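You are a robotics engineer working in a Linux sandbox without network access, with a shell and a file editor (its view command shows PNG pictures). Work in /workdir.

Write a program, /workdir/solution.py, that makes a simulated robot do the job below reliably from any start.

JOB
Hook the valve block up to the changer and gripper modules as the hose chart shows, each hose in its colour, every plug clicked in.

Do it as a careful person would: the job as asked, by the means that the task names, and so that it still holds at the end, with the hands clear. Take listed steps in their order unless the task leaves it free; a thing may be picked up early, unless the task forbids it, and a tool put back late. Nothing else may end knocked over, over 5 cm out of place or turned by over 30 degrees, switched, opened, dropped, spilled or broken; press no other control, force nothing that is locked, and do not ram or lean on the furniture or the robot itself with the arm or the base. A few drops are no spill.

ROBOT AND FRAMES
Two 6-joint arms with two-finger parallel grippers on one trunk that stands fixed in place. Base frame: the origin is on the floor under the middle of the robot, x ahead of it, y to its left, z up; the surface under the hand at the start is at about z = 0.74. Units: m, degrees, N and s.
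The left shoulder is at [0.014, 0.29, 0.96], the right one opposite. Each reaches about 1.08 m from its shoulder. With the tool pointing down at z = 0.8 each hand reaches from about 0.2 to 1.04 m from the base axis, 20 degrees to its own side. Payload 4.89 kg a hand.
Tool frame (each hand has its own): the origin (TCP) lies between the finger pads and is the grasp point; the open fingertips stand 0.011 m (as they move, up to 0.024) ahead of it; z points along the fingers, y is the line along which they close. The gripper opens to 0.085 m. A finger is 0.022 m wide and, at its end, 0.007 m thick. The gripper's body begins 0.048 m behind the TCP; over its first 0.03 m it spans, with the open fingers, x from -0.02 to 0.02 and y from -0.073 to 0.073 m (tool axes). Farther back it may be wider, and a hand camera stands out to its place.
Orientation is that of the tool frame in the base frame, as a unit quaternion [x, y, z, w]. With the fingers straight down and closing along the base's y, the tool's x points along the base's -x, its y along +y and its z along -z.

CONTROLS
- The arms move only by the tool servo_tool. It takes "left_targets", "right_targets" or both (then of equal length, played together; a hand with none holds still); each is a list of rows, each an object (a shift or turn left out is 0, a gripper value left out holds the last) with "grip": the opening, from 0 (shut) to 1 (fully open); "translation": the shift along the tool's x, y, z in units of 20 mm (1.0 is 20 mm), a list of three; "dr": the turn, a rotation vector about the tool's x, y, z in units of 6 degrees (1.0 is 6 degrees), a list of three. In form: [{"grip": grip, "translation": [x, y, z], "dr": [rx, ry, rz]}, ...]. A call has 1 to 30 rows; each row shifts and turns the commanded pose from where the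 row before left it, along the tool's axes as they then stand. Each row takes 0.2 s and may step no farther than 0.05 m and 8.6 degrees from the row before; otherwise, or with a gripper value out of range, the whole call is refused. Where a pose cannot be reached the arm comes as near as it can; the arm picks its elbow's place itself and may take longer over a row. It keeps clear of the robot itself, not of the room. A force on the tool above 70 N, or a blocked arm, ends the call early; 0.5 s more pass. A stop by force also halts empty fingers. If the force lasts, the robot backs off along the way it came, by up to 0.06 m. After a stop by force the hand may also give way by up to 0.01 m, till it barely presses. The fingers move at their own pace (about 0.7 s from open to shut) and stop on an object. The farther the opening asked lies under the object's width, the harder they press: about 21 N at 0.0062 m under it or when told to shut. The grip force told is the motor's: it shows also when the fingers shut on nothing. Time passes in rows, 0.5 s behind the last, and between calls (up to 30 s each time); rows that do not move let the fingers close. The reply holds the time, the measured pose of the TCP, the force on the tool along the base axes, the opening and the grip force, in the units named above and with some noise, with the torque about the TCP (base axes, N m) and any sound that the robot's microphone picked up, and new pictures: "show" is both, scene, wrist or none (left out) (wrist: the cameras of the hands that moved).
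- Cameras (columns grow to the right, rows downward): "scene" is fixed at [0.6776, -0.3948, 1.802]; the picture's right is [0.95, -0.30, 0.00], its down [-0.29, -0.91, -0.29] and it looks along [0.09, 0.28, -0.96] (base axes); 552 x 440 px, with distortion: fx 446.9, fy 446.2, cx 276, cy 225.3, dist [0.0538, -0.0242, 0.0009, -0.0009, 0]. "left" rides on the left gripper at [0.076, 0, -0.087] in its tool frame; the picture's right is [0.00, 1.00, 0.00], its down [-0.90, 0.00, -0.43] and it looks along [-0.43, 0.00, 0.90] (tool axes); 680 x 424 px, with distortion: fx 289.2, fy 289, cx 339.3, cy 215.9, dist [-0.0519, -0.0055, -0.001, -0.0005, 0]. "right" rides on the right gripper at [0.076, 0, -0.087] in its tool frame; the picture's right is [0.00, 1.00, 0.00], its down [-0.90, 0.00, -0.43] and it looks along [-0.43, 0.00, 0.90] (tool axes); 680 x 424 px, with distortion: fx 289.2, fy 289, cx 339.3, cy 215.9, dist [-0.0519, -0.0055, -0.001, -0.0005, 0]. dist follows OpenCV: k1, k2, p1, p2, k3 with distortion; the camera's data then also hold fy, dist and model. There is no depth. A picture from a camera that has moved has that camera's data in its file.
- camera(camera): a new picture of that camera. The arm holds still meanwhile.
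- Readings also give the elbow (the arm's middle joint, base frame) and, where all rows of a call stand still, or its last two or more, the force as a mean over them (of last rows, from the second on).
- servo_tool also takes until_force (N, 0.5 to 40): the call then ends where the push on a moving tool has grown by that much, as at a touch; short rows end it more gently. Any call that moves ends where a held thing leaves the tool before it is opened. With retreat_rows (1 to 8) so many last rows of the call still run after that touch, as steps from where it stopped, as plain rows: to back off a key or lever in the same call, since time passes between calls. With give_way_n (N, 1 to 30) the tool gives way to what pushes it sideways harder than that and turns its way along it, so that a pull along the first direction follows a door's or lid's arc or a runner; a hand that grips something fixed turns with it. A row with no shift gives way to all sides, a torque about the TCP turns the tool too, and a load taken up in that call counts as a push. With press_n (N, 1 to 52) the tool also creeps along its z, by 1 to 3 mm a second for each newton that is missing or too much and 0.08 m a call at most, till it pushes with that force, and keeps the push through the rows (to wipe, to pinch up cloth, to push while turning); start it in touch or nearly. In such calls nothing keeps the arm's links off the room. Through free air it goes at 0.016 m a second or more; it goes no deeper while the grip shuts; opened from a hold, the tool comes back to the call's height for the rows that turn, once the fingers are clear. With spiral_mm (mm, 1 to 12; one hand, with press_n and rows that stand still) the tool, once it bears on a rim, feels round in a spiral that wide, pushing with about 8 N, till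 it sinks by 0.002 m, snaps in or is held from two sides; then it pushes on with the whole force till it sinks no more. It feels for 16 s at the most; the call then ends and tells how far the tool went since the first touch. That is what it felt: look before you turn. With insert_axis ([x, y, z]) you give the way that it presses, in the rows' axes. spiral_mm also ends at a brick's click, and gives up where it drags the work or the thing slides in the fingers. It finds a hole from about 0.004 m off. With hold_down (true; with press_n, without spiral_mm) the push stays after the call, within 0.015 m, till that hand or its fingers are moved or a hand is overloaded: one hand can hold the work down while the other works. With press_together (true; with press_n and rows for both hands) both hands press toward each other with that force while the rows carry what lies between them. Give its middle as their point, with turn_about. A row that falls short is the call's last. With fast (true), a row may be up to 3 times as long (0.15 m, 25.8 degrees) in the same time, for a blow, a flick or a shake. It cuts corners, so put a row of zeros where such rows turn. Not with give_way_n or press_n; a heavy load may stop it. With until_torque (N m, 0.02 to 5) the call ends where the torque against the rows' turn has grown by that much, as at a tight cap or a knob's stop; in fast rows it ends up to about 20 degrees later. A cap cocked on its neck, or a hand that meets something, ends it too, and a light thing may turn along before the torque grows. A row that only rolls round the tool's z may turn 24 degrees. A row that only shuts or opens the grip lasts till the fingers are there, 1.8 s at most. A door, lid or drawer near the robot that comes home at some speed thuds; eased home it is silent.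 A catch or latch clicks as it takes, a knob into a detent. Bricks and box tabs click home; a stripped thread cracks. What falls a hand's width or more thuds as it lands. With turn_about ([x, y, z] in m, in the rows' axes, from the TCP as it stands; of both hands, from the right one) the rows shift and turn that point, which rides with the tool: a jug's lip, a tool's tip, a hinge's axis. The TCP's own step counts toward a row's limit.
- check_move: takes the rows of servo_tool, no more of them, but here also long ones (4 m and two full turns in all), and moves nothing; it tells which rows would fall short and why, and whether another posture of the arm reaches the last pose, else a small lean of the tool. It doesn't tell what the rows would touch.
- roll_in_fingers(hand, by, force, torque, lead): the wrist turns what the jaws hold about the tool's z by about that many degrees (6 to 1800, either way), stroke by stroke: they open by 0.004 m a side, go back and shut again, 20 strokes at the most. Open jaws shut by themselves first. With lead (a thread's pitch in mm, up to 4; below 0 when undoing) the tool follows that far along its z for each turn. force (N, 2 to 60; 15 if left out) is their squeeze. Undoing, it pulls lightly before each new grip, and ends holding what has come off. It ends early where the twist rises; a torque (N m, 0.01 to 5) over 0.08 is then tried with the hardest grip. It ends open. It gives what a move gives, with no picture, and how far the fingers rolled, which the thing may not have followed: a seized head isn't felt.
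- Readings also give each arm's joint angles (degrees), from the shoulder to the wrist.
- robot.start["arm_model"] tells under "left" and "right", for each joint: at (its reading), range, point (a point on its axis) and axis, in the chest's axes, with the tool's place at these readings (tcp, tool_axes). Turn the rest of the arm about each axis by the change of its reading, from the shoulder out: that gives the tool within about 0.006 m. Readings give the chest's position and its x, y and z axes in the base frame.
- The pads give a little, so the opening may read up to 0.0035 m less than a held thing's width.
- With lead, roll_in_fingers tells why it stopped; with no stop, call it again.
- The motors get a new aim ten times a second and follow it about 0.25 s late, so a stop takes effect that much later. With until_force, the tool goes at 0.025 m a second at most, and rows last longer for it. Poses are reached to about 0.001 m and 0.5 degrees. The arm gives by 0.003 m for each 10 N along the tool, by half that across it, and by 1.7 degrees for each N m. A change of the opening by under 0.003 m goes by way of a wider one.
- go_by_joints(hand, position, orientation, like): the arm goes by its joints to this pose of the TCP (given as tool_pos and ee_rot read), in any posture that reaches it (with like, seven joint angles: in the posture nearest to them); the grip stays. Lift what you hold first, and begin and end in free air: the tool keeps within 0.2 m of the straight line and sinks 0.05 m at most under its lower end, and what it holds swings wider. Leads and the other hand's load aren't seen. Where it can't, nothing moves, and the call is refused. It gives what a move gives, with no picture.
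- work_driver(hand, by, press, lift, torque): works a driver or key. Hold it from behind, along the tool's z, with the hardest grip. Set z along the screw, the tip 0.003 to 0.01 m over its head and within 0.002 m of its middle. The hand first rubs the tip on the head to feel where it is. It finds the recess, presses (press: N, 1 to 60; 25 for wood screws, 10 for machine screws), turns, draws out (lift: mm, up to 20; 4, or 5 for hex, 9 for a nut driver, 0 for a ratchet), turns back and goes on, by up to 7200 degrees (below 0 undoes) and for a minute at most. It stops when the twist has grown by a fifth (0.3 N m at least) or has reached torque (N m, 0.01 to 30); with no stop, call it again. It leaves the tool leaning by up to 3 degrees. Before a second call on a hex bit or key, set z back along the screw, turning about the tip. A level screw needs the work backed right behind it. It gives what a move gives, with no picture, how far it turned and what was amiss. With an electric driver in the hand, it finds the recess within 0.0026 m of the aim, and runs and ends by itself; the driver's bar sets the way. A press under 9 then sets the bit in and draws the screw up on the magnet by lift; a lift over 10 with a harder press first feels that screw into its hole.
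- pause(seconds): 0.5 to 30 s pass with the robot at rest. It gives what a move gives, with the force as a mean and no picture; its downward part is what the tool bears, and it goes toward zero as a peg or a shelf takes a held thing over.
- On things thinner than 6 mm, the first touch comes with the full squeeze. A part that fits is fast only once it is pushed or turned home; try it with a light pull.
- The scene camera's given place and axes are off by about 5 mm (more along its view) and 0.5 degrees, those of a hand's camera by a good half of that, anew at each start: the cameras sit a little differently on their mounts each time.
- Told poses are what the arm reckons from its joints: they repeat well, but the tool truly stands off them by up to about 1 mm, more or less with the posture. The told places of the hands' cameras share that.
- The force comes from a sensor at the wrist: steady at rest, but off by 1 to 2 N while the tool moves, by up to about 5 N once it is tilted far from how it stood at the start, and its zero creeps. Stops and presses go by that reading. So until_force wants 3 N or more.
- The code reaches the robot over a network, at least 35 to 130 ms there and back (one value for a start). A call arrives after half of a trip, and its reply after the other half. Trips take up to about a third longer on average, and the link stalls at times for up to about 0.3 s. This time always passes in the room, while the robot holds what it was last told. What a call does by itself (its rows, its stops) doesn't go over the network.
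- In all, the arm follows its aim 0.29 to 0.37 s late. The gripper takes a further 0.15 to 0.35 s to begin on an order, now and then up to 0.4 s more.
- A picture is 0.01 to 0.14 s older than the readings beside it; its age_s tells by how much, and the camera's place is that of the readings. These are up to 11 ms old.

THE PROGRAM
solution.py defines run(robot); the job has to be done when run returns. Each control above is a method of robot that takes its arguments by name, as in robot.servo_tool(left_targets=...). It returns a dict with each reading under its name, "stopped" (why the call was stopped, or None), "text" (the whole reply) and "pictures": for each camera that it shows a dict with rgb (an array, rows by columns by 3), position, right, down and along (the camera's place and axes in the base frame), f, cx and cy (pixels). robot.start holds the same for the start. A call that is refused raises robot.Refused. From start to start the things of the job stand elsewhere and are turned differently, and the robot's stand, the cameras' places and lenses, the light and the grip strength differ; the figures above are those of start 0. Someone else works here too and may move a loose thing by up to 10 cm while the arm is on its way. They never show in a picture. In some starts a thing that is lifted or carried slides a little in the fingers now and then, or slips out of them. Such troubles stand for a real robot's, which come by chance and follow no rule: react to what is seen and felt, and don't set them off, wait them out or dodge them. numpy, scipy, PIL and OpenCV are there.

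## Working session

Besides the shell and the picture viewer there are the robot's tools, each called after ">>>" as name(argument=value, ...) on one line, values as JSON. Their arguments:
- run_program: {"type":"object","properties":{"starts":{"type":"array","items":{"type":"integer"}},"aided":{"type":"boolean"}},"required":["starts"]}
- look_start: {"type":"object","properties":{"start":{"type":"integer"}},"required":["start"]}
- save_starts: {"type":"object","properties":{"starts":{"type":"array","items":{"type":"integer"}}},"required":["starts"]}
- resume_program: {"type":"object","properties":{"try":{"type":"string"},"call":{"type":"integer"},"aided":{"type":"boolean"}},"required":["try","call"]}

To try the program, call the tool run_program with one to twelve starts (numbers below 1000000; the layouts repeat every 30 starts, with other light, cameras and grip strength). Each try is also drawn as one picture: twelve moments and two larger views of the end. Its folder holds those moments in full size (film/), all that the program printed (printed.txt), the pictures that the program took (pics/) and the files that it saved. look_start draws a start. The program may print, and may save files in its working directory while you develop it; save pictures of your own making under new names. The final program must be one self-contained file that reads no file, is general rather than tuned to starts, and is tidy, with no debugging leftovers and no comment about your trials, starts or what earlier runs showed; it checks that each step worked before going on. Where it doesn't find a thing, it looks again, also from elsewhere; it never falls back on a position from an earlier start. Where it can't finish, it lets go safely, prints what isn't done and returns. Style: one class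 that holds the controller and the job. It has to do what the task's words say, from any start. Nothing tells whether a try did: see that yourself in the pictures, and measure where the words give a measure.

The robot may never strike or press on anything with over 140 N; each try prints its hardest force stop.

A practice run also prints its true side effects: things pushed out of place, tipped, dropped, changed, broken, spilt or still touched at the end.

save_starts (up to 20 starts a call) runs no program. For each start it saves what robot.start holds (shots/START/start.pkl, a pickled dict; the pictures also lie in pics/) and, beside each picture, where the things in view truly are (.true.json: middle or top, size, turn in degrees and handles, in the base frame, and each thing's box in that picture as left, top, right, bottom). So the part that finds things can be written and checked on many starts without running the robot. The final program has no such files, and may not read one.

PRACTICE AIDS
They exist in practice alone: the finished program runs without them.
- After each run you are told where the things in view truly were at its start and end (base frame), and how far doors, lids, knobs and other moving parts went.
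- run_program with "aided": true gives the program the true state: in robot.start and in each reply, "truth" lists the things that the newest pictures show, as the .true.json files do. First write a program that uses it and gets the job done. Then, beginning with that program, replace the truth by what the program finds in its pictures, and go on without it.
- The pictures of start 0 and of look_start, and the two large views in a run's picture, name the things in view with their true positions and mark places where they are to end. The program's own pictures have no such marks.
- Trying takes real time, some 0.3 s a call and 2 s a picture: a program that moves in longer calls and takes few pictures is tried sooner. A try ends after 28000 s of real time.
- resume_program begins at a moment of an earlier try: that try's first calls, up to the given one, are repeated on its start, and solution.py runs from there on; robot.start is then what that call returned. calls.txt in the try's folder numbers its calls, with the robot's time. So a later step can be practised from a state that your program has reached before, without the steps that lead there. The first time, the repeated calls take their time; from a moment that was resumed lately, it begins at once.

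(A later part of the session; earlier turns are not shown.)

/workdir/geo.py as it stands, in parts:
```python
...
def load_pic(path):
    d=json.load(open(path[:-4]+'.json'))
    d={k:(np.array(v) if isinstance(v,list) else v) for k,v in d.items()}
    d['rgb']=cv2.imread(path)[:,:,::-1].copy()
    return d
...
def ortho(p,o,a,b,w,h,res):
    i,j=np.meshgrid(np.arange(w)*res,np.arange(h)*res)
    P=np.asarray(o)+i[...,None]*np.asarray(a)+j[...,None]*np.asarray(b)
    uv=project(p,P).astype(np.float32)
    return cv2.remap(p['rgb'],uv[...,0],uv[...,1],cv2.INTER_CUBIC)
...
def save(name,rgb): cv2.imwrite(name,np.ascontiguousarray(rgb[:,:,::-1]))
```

View /workdir/tmp/a.png

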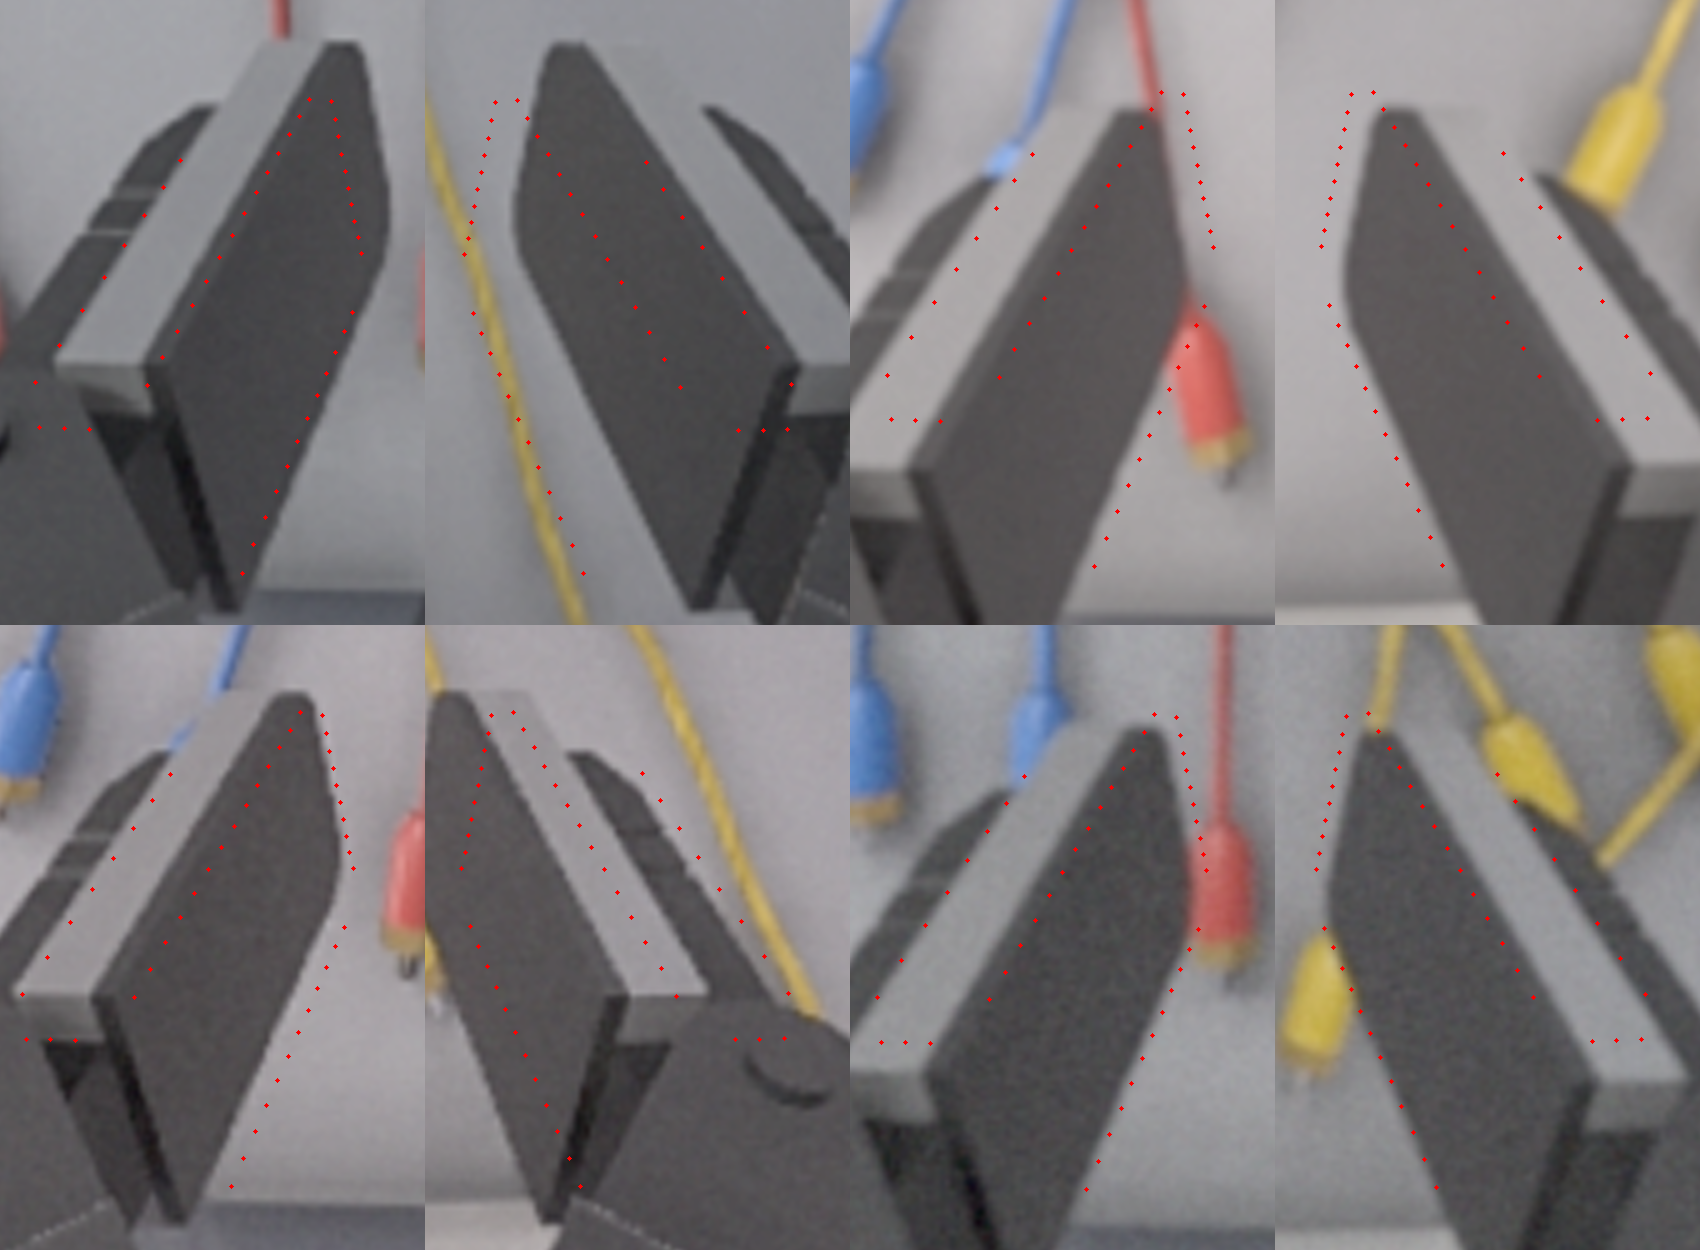

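```bash
cd /workdir && ls && cat geo.py base.py t_cal.py sheet.py && cat solution.py | head -80
```

```text
base.py
geo.py
pics
runs
sheet.py
shots
solution.py
start0
t_cal.py
tmp
import numpy as np, cv2, json, pickle
def load_pic(path):
    d=json.load(open(path[:-4]+'.json'))
    d={k:(np.array(v) if isinstance(v,list) else v) for k,v in d.items()}
    d['rgb']=cv2.imread(path)[:,:,::-1].copy()
    return d
def KR(p):
    K=np.array([[p['f'],0,p['cx']],[0,p.get('fy',p['f']),p['cy']],[0,0,1]])
    R=np.array([p['right'],p['down'],p['along']],float)
    u,s,vt=np.linalg.svd(R); R=u@vt
    return K,R,np.array(p['position'],float),np.array(p['dist'],float)
def project(p,P):
    K,R,t,d=KR(p)
    P=np.asarray(P,float); c=(P-t)@R.T
    x=c[...,0]/c[...,2]; y=c[...,1]/c[...,2]; r2=x*x+y*y
    k=1+d[0]*r2+d[1]*r2*r2+d[4]*r2**3
    xd=x*k+2*d[2]*x*y+d[3]*(r2+2*x*x); yd=y*k+d[2]*(r2+2*y*y)+2*d[3]*x*y
    return np.stack([K[0,0]*xd+K[0,2],K[1,1]*yd+K[1,2]],-1)
def rays(p,uv):
    K,R,t,d=KR(p)
    n=cv2.undistortPointsIter(np.asarray(uv,float).reshape(-1,1,2),K,d,None,None,(3,30,1e-9)).reshape(-1,2)
    r=np.c_[n,np.ones(len(n))]@R
    return t,r/np.linalg.norm(r,axis=1,keepdims=True)
def onz(p,uv,z):
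    t,r=rays(p,uv)
    return t+r*((z-t[2])/r[:,2])[:,None]
def ortho(p,o,a,b,w,h,res):
    i,j=np.meshgrid(np.arange(w)*res,np.arange(h)*res)
    P=np.asarray(o)+i[...,None]*np.asarray(a)+j[...,None]*np.asarray(b)
    uv=project(p,P).astype(np.float32)
    return cv2.remap(p['rgb'],uv[...,0],uv[...,1],cv2.INTER_CUBIC)
def tri(obs):
    A=np.zeros((3,3)); b=np.zeros(3)
    for p,uv in obs:
        t,r=rays(p,[uv]); r=r[0]; M=np.eye(3)-np.outer(r,r); A+=M; b+=M@t
    return np.linalg.solve(A,b)
def save(name,rgb): cv2.imwrite(name,np.ascontiguousarray(rgb[:,:,::-1]))
import numpy as np, cv2, time
from scipy.spatial.transform import Rotation as Rot
def frame(tilt=0.,yaw=0.):
    return Rot.from_euler('z',yaw,degrees=True)*Rot.from_euler('y',-tilt,degrees=True)*Rot.from_quat([0,1,0,0])
def look_at(eye,at):
    eye=np.array(eye); al=np.array(at)-eye; al/=np.linalg.norm(al)
    rt=np.cross([0,0,1],al); rt/=np.linalg.norm(rt); dn=np.cross(al,rt)
    Rc=np.c_[rt,dn,al]; Rt=np.array([[0,1,0],[-0.9024,0,-0.4307],[-0.4307,0,0.9024]]).T
    R=Rot.from_matrix(Rc@Rt.T)
    return eye-R.apply([0.076,0,-0.087]),R
G=np.array([0.002,0,0.021])
def tcp_for(c,R,yaw,back=0.003):
    d=np.array([np.cos(np.radians(yaw)),np.sin(np.radians(yaw)),0])
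    return np.array(c)-back*d+R.apply(-G)
class B:
    def __init__(s,robot):
        s.r=robot; s.last=robot.start
        s.cmd={h:s.pose(h) for h in('left','right')}
    def pose(s,h): return np.array(s.last[h+'_tool_pos']),Rot.from_quat(s.last[h+'_ee_rot'])
    def rows(s,p0,R0,p1,R1,step=0.04,grip=None,n=None):
        rv=(R0.inv()*R1).as_rotvec()
        n=n or max(1,int(np.ceil(max(np.linalg.norm(p1-p0)/step,np.degrees(np.linalg.norm(rv))/8))))
        out=[]
        for i in range(n):
            Ri=R0*Rot.from_rotvec(rv*i/n)
            r={'translation':list(Ri.inv().apply((p1-p0)/n)/0.02),'dr':list(np.degrees(rv)/n/6)}
            if grip is not None: r['grip']=grip
            out.append(r)
        return out
    def go(s,h,p,R,step=0.04,grip=None,still=0,**kw):
        p0,R0=s.cmd[h]; p=np.array(p,float)
        rows=s.rows(p0,R0,p,R,step,grip)+[{}]*still
        t=time.time()
        for i in range(0,len(rows),30):
            s.last=s.r.servo_tool(**{h+'_targets':rows[i:i+30]},**kw)
        q,Q=s.pose(h)
        s.cmd[h]=(q,Q) if s.last['stopped'] else (p,R)
        if not s.last['stopped'] and np.linalg.norm(s.last[h+'_force'][:2])<2.5 and np.linalg.norm(q-p)<0.004: s.cmd[h]=(p+0.6*(q-p),R*Rot.from_rotvec(0.4*(R.inv()*Q).as_rotvec()))
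        ex=[l for l in s.last['text'].split('\n') if not l.startswith(('left_','right_','chest','clock','left joints','right joints'))]
        if not getattr(s,'quiet',0): print(h[0],np.round(p,4),'err',np.round((q-p)*1000,1),round(np.degrees((Q.inv()*R).magnitude()),2),'F',s.last[h+'_force'],'op',s.last[h+'_opening'],s.last[h+'_finger_force'],s.last['stopped'] or '','t',s.last['clock'],ex or '')
        return s.last
    def pic(s,c):
        r=s.r.camera(camera=c); s.truth=r.get('truth')
        return r['pictures'][c]
    def plugs(s):
        return [(t['name'],t['centre'],t['yaw']+90,t.get('tilt')) for t in s.truth if 'plug' in t['name']]
from geo import *
import pickle,sys,time
from scipy.spatial.transform import Rotation as Rot
from scipy.optimize import least_squares
from scipy.ndimage import map_coordinates, gaussian_filter
def edges(w,tip=0.011,hx=0.011,th=0.007,L=0.0375):
    # points, step toward the lighter side
    P=[];N=[];ID=[]
    for s in(1,-1):
        for z in np.linspace(tip-0.034,tip-0.004,14): P.append((hx,s*w,z));N.append((0,s,0));ID.append(0)
        for x in np.linspace(-hx+0.003,hx-0.003,10): P.append((x,s*w,tip));N.append((0,0,1));ID.append(1)
        for z in np.linspace(tip-0.030,tip-0.004,12): P.append((-hx,s*w,z));N.append((-1,0,0));ID.append(2)
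        for y in np.linspace(0.002,0.005,3): P.append((hx,s*(w+y),tip-L));N.append((0,0,1));ID.append(3)
        for z in np.linspace(tip-0.034,tip-0.012,8): P.append((hx,s*(w+th),z));N.append((0,-s,0));ID.append(4)
    return np.array(P),np.array(N,float),np.array(ID)
def camtool(p,pos,q):
    K,R,t,d=KR(p); T=Rot.from_quat(q).as_matrix()
    return R@T, T.T@(t-pos)
def proj(p,R,t,P):
    q=dict(p); q.update(right=R[0],down=R[1],along=R[2],position=t); return project(q,P)
if __name__=='__main__':
  ims=[]
  for i in (1,4,19,21):
    s=pickle.load(open(f'shots/{i}/start.pkl','rb'))
    h='left'; p=s['pictures'][h]
    R,t=camtool(p,np.array(s[h+'_tool_pos']),s[h+'_ee_rot']); print(R.round(4),t.round(4))
    P,N,ID=edges(s[h+'_opening']/2)
    uv=proj(p,R,t,P)
    im=cv2.imread(f'runs/007_start{i}/pics/002_left.png')
    im=(255*(im/255.)**0.6).astype(np.uint8)
    S=5
    big=cv2.resize(im,None,fx=S,fy=S,interpolation=cv2.INTER_CUBIC)
    for u,v in uv: cv2.circle(big,(int((u+.5)*S),int((v+.5)*S)),2,(0,0,255),-1)
    ims.append(np.hstack([big[245*S:370*S,170*S:255*S],big[245*S:370*S,430*S:515*S]]))
  cv2.imwrite('tmp/a.png',np.vstack([np.hstack(ims[:2]),np.hstack(ims[2:])]))
import sys,cv2,numpy as np,glob
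# sheet.py out cols scale files...
out,cols,sc=sys.argv[1],int(sys.argv[2]),float(sys.argv[3])
ims=[]
for f in sys.argv[4:]:
    im=cv2.imread(f); 
    if 'scene' not in f and im.shape[:2]==(424,680): im=im[::-1,::-1]
    c=np.zeros((440,680,3),np.uint8); c[:im.shape[0],:im.shape[1]]=im[:440,:680]
    c=cv2.resize(c,None,fx=sc,fy=sc,interpolation=cv2.INTER_AREA if sc<1 else cv2.INTER_CUBIC)
    cv2.putText(c,f.split('/')[-1][:-4],(5,20),0,0.6,(0,255,0),2); ims.append(c)
while len(ims)%cols: ims.append(np.zeros_like(ims[0]))
cv2.imwrite(out,np.vstack([np.hstack(ims[i:i+cols]) for i in range(0,len(ims),cols)]))
import numpy as np, cv2, time
from scipy.spatial.transform import Rotation as Rot
def frame(tilt=0.,yaw=0.):
    return Rot.from_euler('z',yaw,degrees=True)*Rot.from_euler('y',-tilt,degrees=True)*Rot.from_quat([0,1,0,0])
def look_at(eye,at):
    eye=np.array(eye); al=np.array(at)-eye; al/=np.linalg.norm(al)
    rt=np.cross([0,0,1],al); rt/=np.linalg.norm(rt); dn=np.cross(al,rt)
    Rc=np.c_[rt,dn,al]; Rt=np.array([[0,1,0],[-0.9024,0,-0.4307],[-0.4307,0,0.9024]]).T
    R=Rot.from_matrix(Rc@Rt.T)
    return eye-R.apply([0.076,0,-0.087]),R
G=np.array([0.002,0,0.021])
def tcp_for(c,R,yaw,back=0.003):
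    d=np.array([np.cos(np.radians(yaw)),np.sin(np.radians(yaw)),0])
    return np.array(c)-back*d+R.apply(-G)
class B:
    def __init__(s,robot):
        s.r=robot; s.last=robot.start
        s.cmd={h:s.pose(h) for h in('left','right')}
    def pose(s,h): return np.array(s.last[h+'_tool_pos']),Rot.from_quat(s.last[h+'_ee_rot'])
    def rows(s,p0,R0,p1,R1,step=0.04,grip=None,n=None):
        rv=(R0.inv()*R1).as_rotvec()
        n=n or max(1,int(np.ceil(max(np.linalg.norm(p1-p0)/step,np.degrees(np.linalg.norm(rv))/8))))
        out=[]
        for i in range(n):
            Ri=R0*Rot.from_rotvec(rv*i/n)
            r={'translation':list(Ri.inv().apply((p1-p0)/n)/0.02),'dr':list(np.degrees(rv)/n/6)}
            if grip is not None: r['grip']=grip
            out.append(r)
        return out
    def go(s,h,p,R,step=0.04,grip=None,still=0,**kw):
        p0,R0=s.cmd[h]; p=np.array(p,float)
        rows=s.rows(p0,R0,p,R,step,grip)+[{}]*still
        t=time.time()
        for i in range(0,len(rows),30):
            s.last=s.r.servo_tool(**{h+'_targets':rows[i:i+30]},**kw)
        q,Q=s.pose(h)
        s.cmd[h]=(q,Q) if s.last['stopped'] else (p,R)
        if not s.last['stopped'] and np.linalg.norm(s.last[h+'_force'][:2])<2.5 and np.linalg.norm(q-p)<0.004: s.cmd[h]=(p+0.6*(q-p),R*Rot.from_rotvec(0.4*(R.inv()*Q).as_rotvec()))
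        ex=[l for l in s.last['text'].split('\n') if not l.startswith(('left_','right_','chest','clock','left joints','right joints'))]
        if not getattr(s,'quiet',0): print(h[0],np.round(p,4),'err',np.round((q-p)*1000,1),round(np.degrees((Q.inv()*R).magnitude()),2),'F',s.last[h+'_force'],'op',s.last[h+'_opening'],s.last[h+'_finger_force'],s.last['stopped'] or '','t',s.last['clock'],ex or '')
        return s.last
    def pic(s,c):
        r=s.r.camera(camera=c); s.truth=r.get('truth')
        return r['pictures'][c]
    def plugs(s):
        return [(t['name'],t['centre'],t['yaw']+90,t.get('tilt')) for t in s.truth if 'plug' in t['name']]
def run(robot):
    b=B(robot); b.quiet=1
    T0=robot.start['truth']
    def cam(h,c,t,**k):
        R=frame(t); b.go(h,np.array(c)-R.apply([0.076,0,-0.087]),R,**k); b.pic(h)
    def pano():
        for h,y in (('left',0.28),('right',-0.33)):
            cam(h,[0.70,y,1.08],-22,grip=1); cam(h,[0.70,y,1.08],10)
    pano()
    for y in (0.22,0.05): b.go('left',[0.85,y,0.86],frame(20)); b.pic('left')
    b.go('left',[0.88,0.0,1.03],frame(65)); b.pic('left')
    b.go('left',[0.7,0.4,1.0],frame(0))
    for y in (-0.30,-0.10): b.go('right',[0.85,y,0.86],frame(20)); b.pic('right')
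    b.quiet=0
    # carry the first listed hose by its bend
    t=T0[0]; C=np.array(t['corners'])[:,:2]; P=np.array([T0[1]['centre'][:2],T0[2]['centre'][:2]])
    m=P.mean(0); d=np.linalg.norm(C-m,axis=1); far=C[np.argsort(d)[-2:]].mean(0)
    u=(m-far)/np.linalg.norm(m-far); yaw=np.degrees(np.arctan2(u[1],u[0])); far=far-0.003*u
    print(t,far,yaw)
    h='right'; R=frame(0,yaw+90)
    b.go(h,[*far,0.86],R,grip=0.3); b.pic(h)
    b.go(h,[*far,0.7645],R,step=0.02); b.go(h,[*far,0.7645],R,grip=0); b.pic(h)
    p,Q=look_at([0.62,0.25,0.98],[0.75,-0.3,0.85]); b.go('left',p,Q)
    b.go(h,[*(far+0.02*u),0.86],R,step=0.025);b.pic('left')
    b.go(h,[*(far+0.10*u),1.06],R,step=0.025);b.pic('left')
    R=frame(0,90)
    b.go(h,[0.78,-0.60,1.06],R,step=0.025,still=3);b.pic('left');b.pic('scene')
    b.go(h,[0.76,-0.60,0.96],R,step=0.025)
    b.go(h,[0.68,-0.60,0.84],R,step=0.025);b.pic('left')
    b.go(h,[0.62,-0.60,0.768],R,step=0.025)
    b.go(h,[0.62,-0.60,0.768],R,grip=0.3)
    b.go(h,[0.62,-0.60,0.9],R)
    b.go('left',[0.7,0.4,1.0],frame(0))
    pano()
```

View /workdir/start0/pics/000_scene.png

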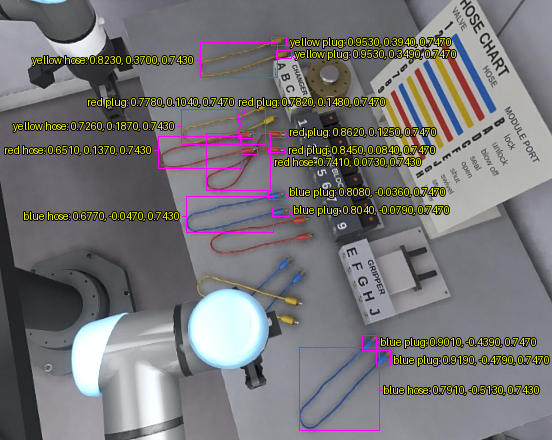

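```bash
cd /workdir && ls runs runs/007_start1 runs/007_start1/pics && python sheet.py tmp/a.png 2 1.0 runs/007_start1/pics/{002_left,004_left,007_right,009_right,011_left,016_left}.png
```

```text
runs:
003_start0
004_start0
005_start0
006_start0
007_start1
007_start19
007_start21
007_start4

runs/007_start1:
calls.txt
film
film.png
pics
printed.txt
solution.py

runs/007_start1/pics:
000_left.json
000_left.png
000_right.json
000_right.png
000_scene.json
000_scene.png
002_left.json
002_left.png
004_left.json
004_left.png
007_right.json
007_right.png
009_right.json
009_right.png
011_left.json
011_left.png
014_left.json
014_left.png
016_left.json
016_left.png
020_right.json
020_right.png
022_right.json
022_right.png
025_right.json
025_right.png
028_right.json
028_right.png
032_left.json
032_left.png
034_left.json
034_left.png
037_left.json
037_left.png
038_scene.json
038_scene.png
041_left.json
041_left.png
049_left.json
049_left.png
052_left.json
052_left.png
054_right.json
054_right.png
056_right.json
056_right.png
```

View /workdir/tmp/a.png

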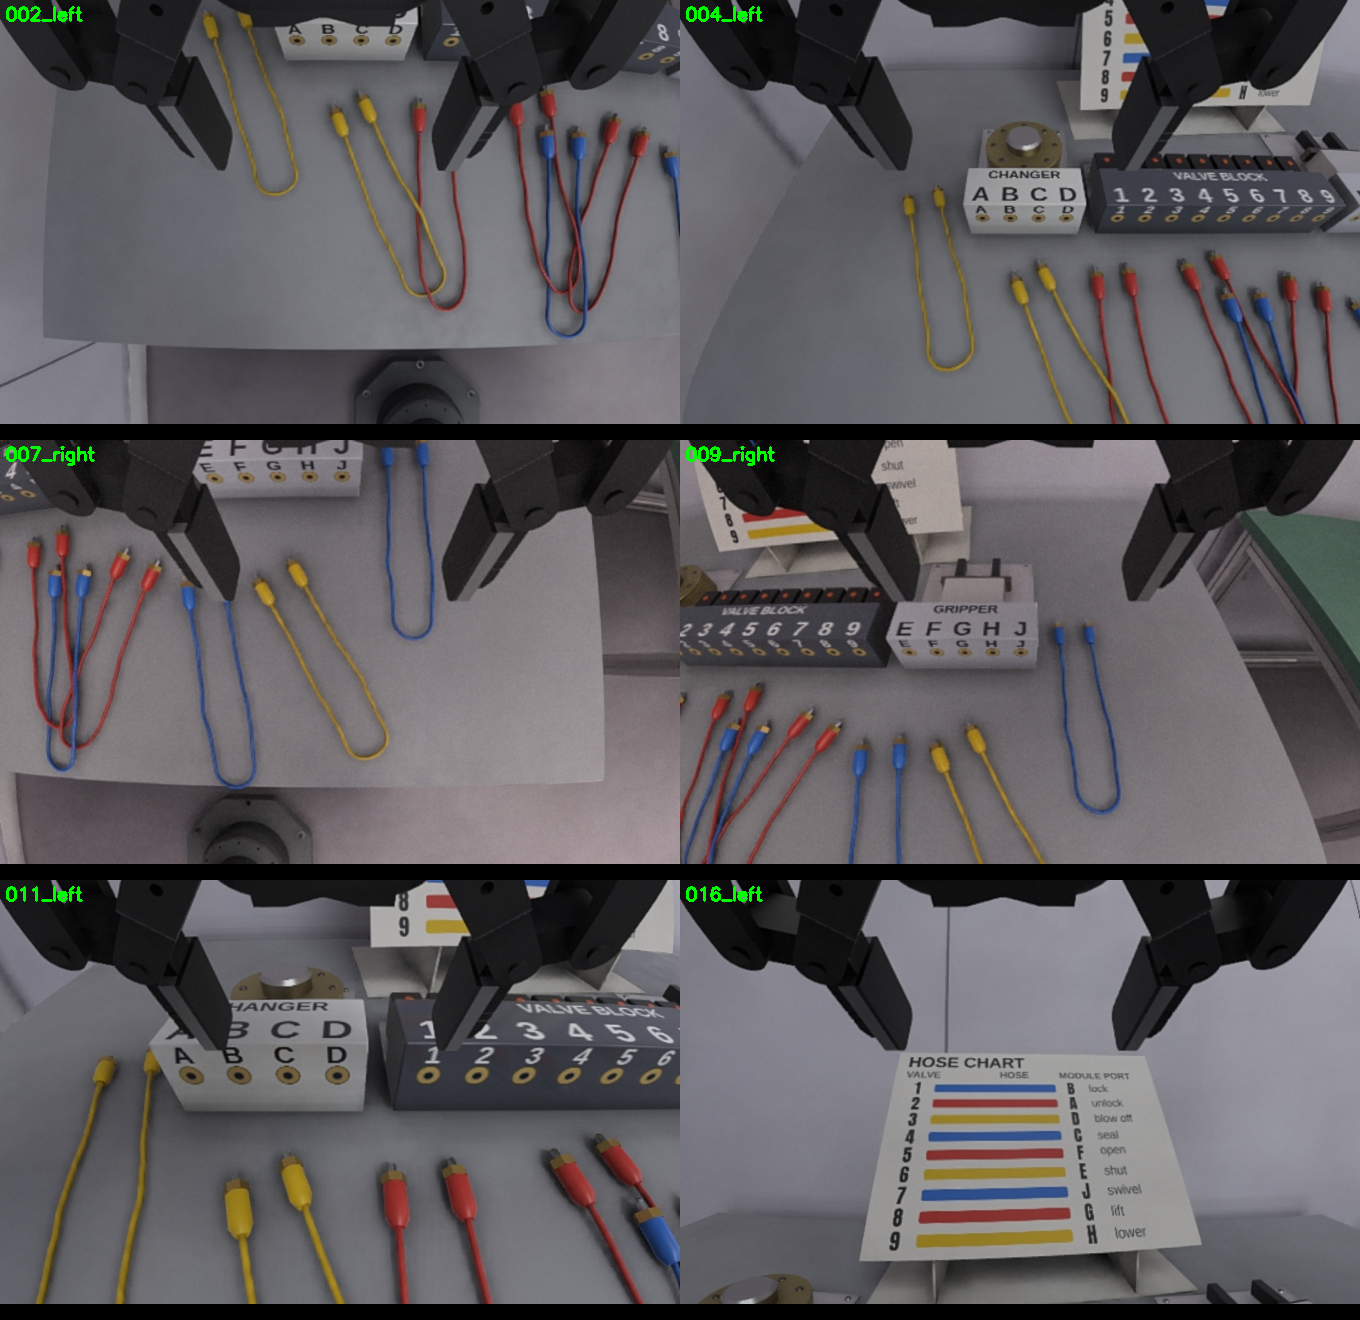

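```bash
cd /workdir && ls shots/0 shots/0/pics && python - <<'E'
from geo import *
ims=[]
for i in range(12):
    p=load_pic(f'shots/{i}/pics/000_scene.png')
    im=ortho(p,[1.05,0.72,0.743],[0,-1,0],[-1,0,0],720,280,0.002)
    cv2.putText(im,str(i),(5,20),0,0.7,(0,255,0),2)
    ims.append(im)
save('tmp/a.png',np.vstack([np.hstack(ims[i:i+2]) for i in range(0,12,2)]))
E
```

```text
shots/0:
pics
start.pkl

shots/0/pics:
000_left.json
000_left.png
000_left.true.json
000_right.json
000_right.png
000_right.true.json
000_scene.json
000_scene.png
000_scene.true.json
```

View /workdir/tmp/a.png

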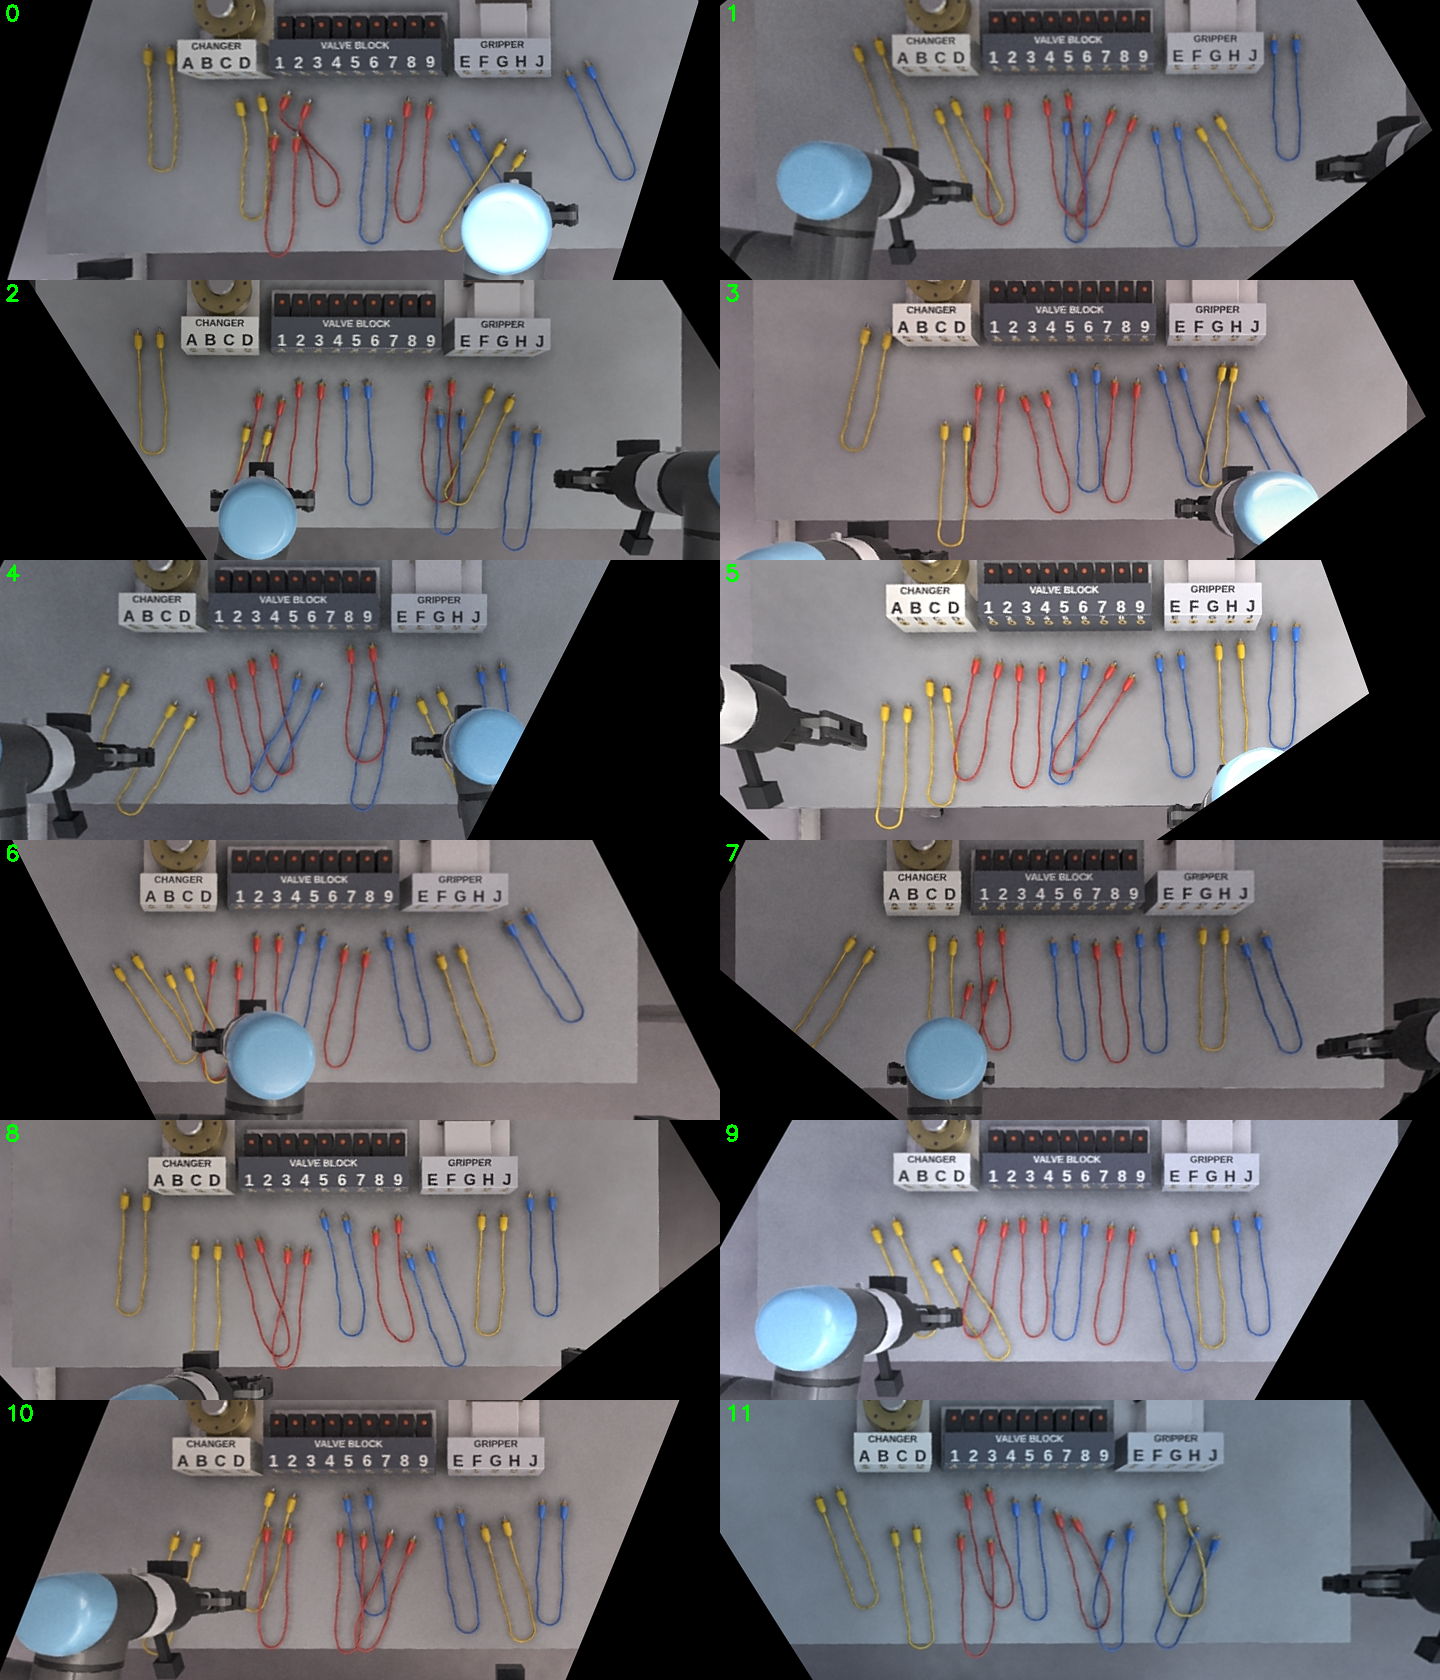

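```bash
cd /workdir && python sheet.py tmp/a.png 2 1.0 runs/004_start0/pics/{009_left,011_left,015_left,033_left}.png runs/005_start0/pics/{045_left,081_left}.png; cat runs/004_start0/pics/015_left.json; python - <<'E'
import pickle
s=pickle.load(open('/workdir/shots/0/start.pkl','rb'))
print(s.keys()); print(s['arm_model']); print({k:(v if k!='rgb' else v.shape) for k,v in s['pictures']['left'].items()})
E
```

```text
{"position": [0.7681, 0.0007, 0.8564], "right": [-0.0004, 1.0, 0.0019], "down": [0.7047, -0.0011, 0.7095], "along": [0.7095, 0.0016, -0.7047], "f": 289.2, "cx": 339.3, "cy": 215.9, "fy": 289.0, "dist": [-0.0519, -0.0055, -0.001, -0.0005, 0], "model": "radial", "age_s": 0.018}dict_keys(['stopped', 'text', 'clock', 'left_tool_pos', 'left_ee_rot', 'left_force', 'left_ft_torque', 'left_opening', 'left_finger_force', 'left_joint angles', 'left_elbow', 'right_tool_pos', 'right_ee_rot', 'right_force', 'right_ft_torque', 'right_opening', 'right_finger_force', 'right_joint angles', 'right_elbow', 'chest position', 'chest axes', 'pictures', 'arm_model'])
{'left': {'at': [19.45, 10.51, 0.0, 85.37, 95.93, 89.99, 19.45], 'range': [[-170.0, 170.0], [-95.0, 112.0], [0.0, 0.0], [2.0, 164.0], [-66.0, 273.0], [-170.0, 170.0], [-175.0, 175.0]], 'point': [[0.06, 0.42, 0.0], [0.0141, 0.2899, 0.0], [0.0141, 0.2899, 0.0], [0.1308, 0.3876, 0.4179], [0.4985, 0.2577, 0.3777], [0.4562, 0.138, 0.3777], [0.5506, 0.1046, 0.2778]], 'axis': [[0.0, 0.0, -1.0], [0.333, 0.9429, 0.0], [0.0, 0.0, 0.0], [0.333, 0.9429, 0.0], [-0.333, -0.9429, 0.0], [0.9429, -0.333, 0.0009], [-0.0008, 0.0005, 1.0]], 'slides': [False, False, False, False, False, False, False], 'tcp': [0.5507, 0.1046, 0.1357], 'tool_axes': [[-1.0, 0.0, -0.0008], [0.0, 1.0, -0.0005], [0.0008, -0.0005, -1.0]]}, 'right': {'at': [-7.14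, 11.89, 0.0, 87.63, 99.61, 90.18, -7.25], 'range': [[-170.0, 170.0], [-95.0, 112.0], [0.0, 0.0], [2.0, 164.0], [-66.0, 273.0], [-170.0, 170.0], [-175.0, 175.0]], 'point': [[0.06, -0.42, 0.0], [0.0772, -0.2831, 0.0], [0.0772, -0.2831, 0.0], [0.1478, -0.4239, 0.4159], [0.5314, -0.472, 0.351], [0.5472, -0.346, 0.351], [0.6465, -0.3588, 0.2512]], 'axis': [[0.0, 0.0, 1.0], [0.1243, 0.9922, 0.0], [0.0, 0.0, 0.0], [0.1243, 0.9922, 0.0], [-0.1243, -0.9922, 0.0], [-0.9922, 0.1243, -0.0015], [0.001, -0.0034, -1.0]], 'slides': [False, False, False, False, False, False, False], 'tcp': [0.6466, -0.3592, 0.1091], 'tool_axes': [[-1.0, -0.0018, -0.001], [-0.0018, 1.0, -0.0034], [0.001, -0.0034, -1.0]]}}
{'position': array([0.4747, 0.1048, 1.1823]), 'right': array([-0.0011,  1.    , -0.0017]), 'down': array([0.9024, 0.0017, 0.4307]), 'along': array([ 0.4307, -0.001 , -0.9024]), 'f': 289.2, 'cx': 339.3, 'cy': 215.9, 'fy': 289.0, 'dist': array([-0.0519, -0.0055, -0.001 , -0.0005,  0.    ]), 'model': 'radial', 'age_s': 0.043, 'rgb': (424, 680, 3)}
```

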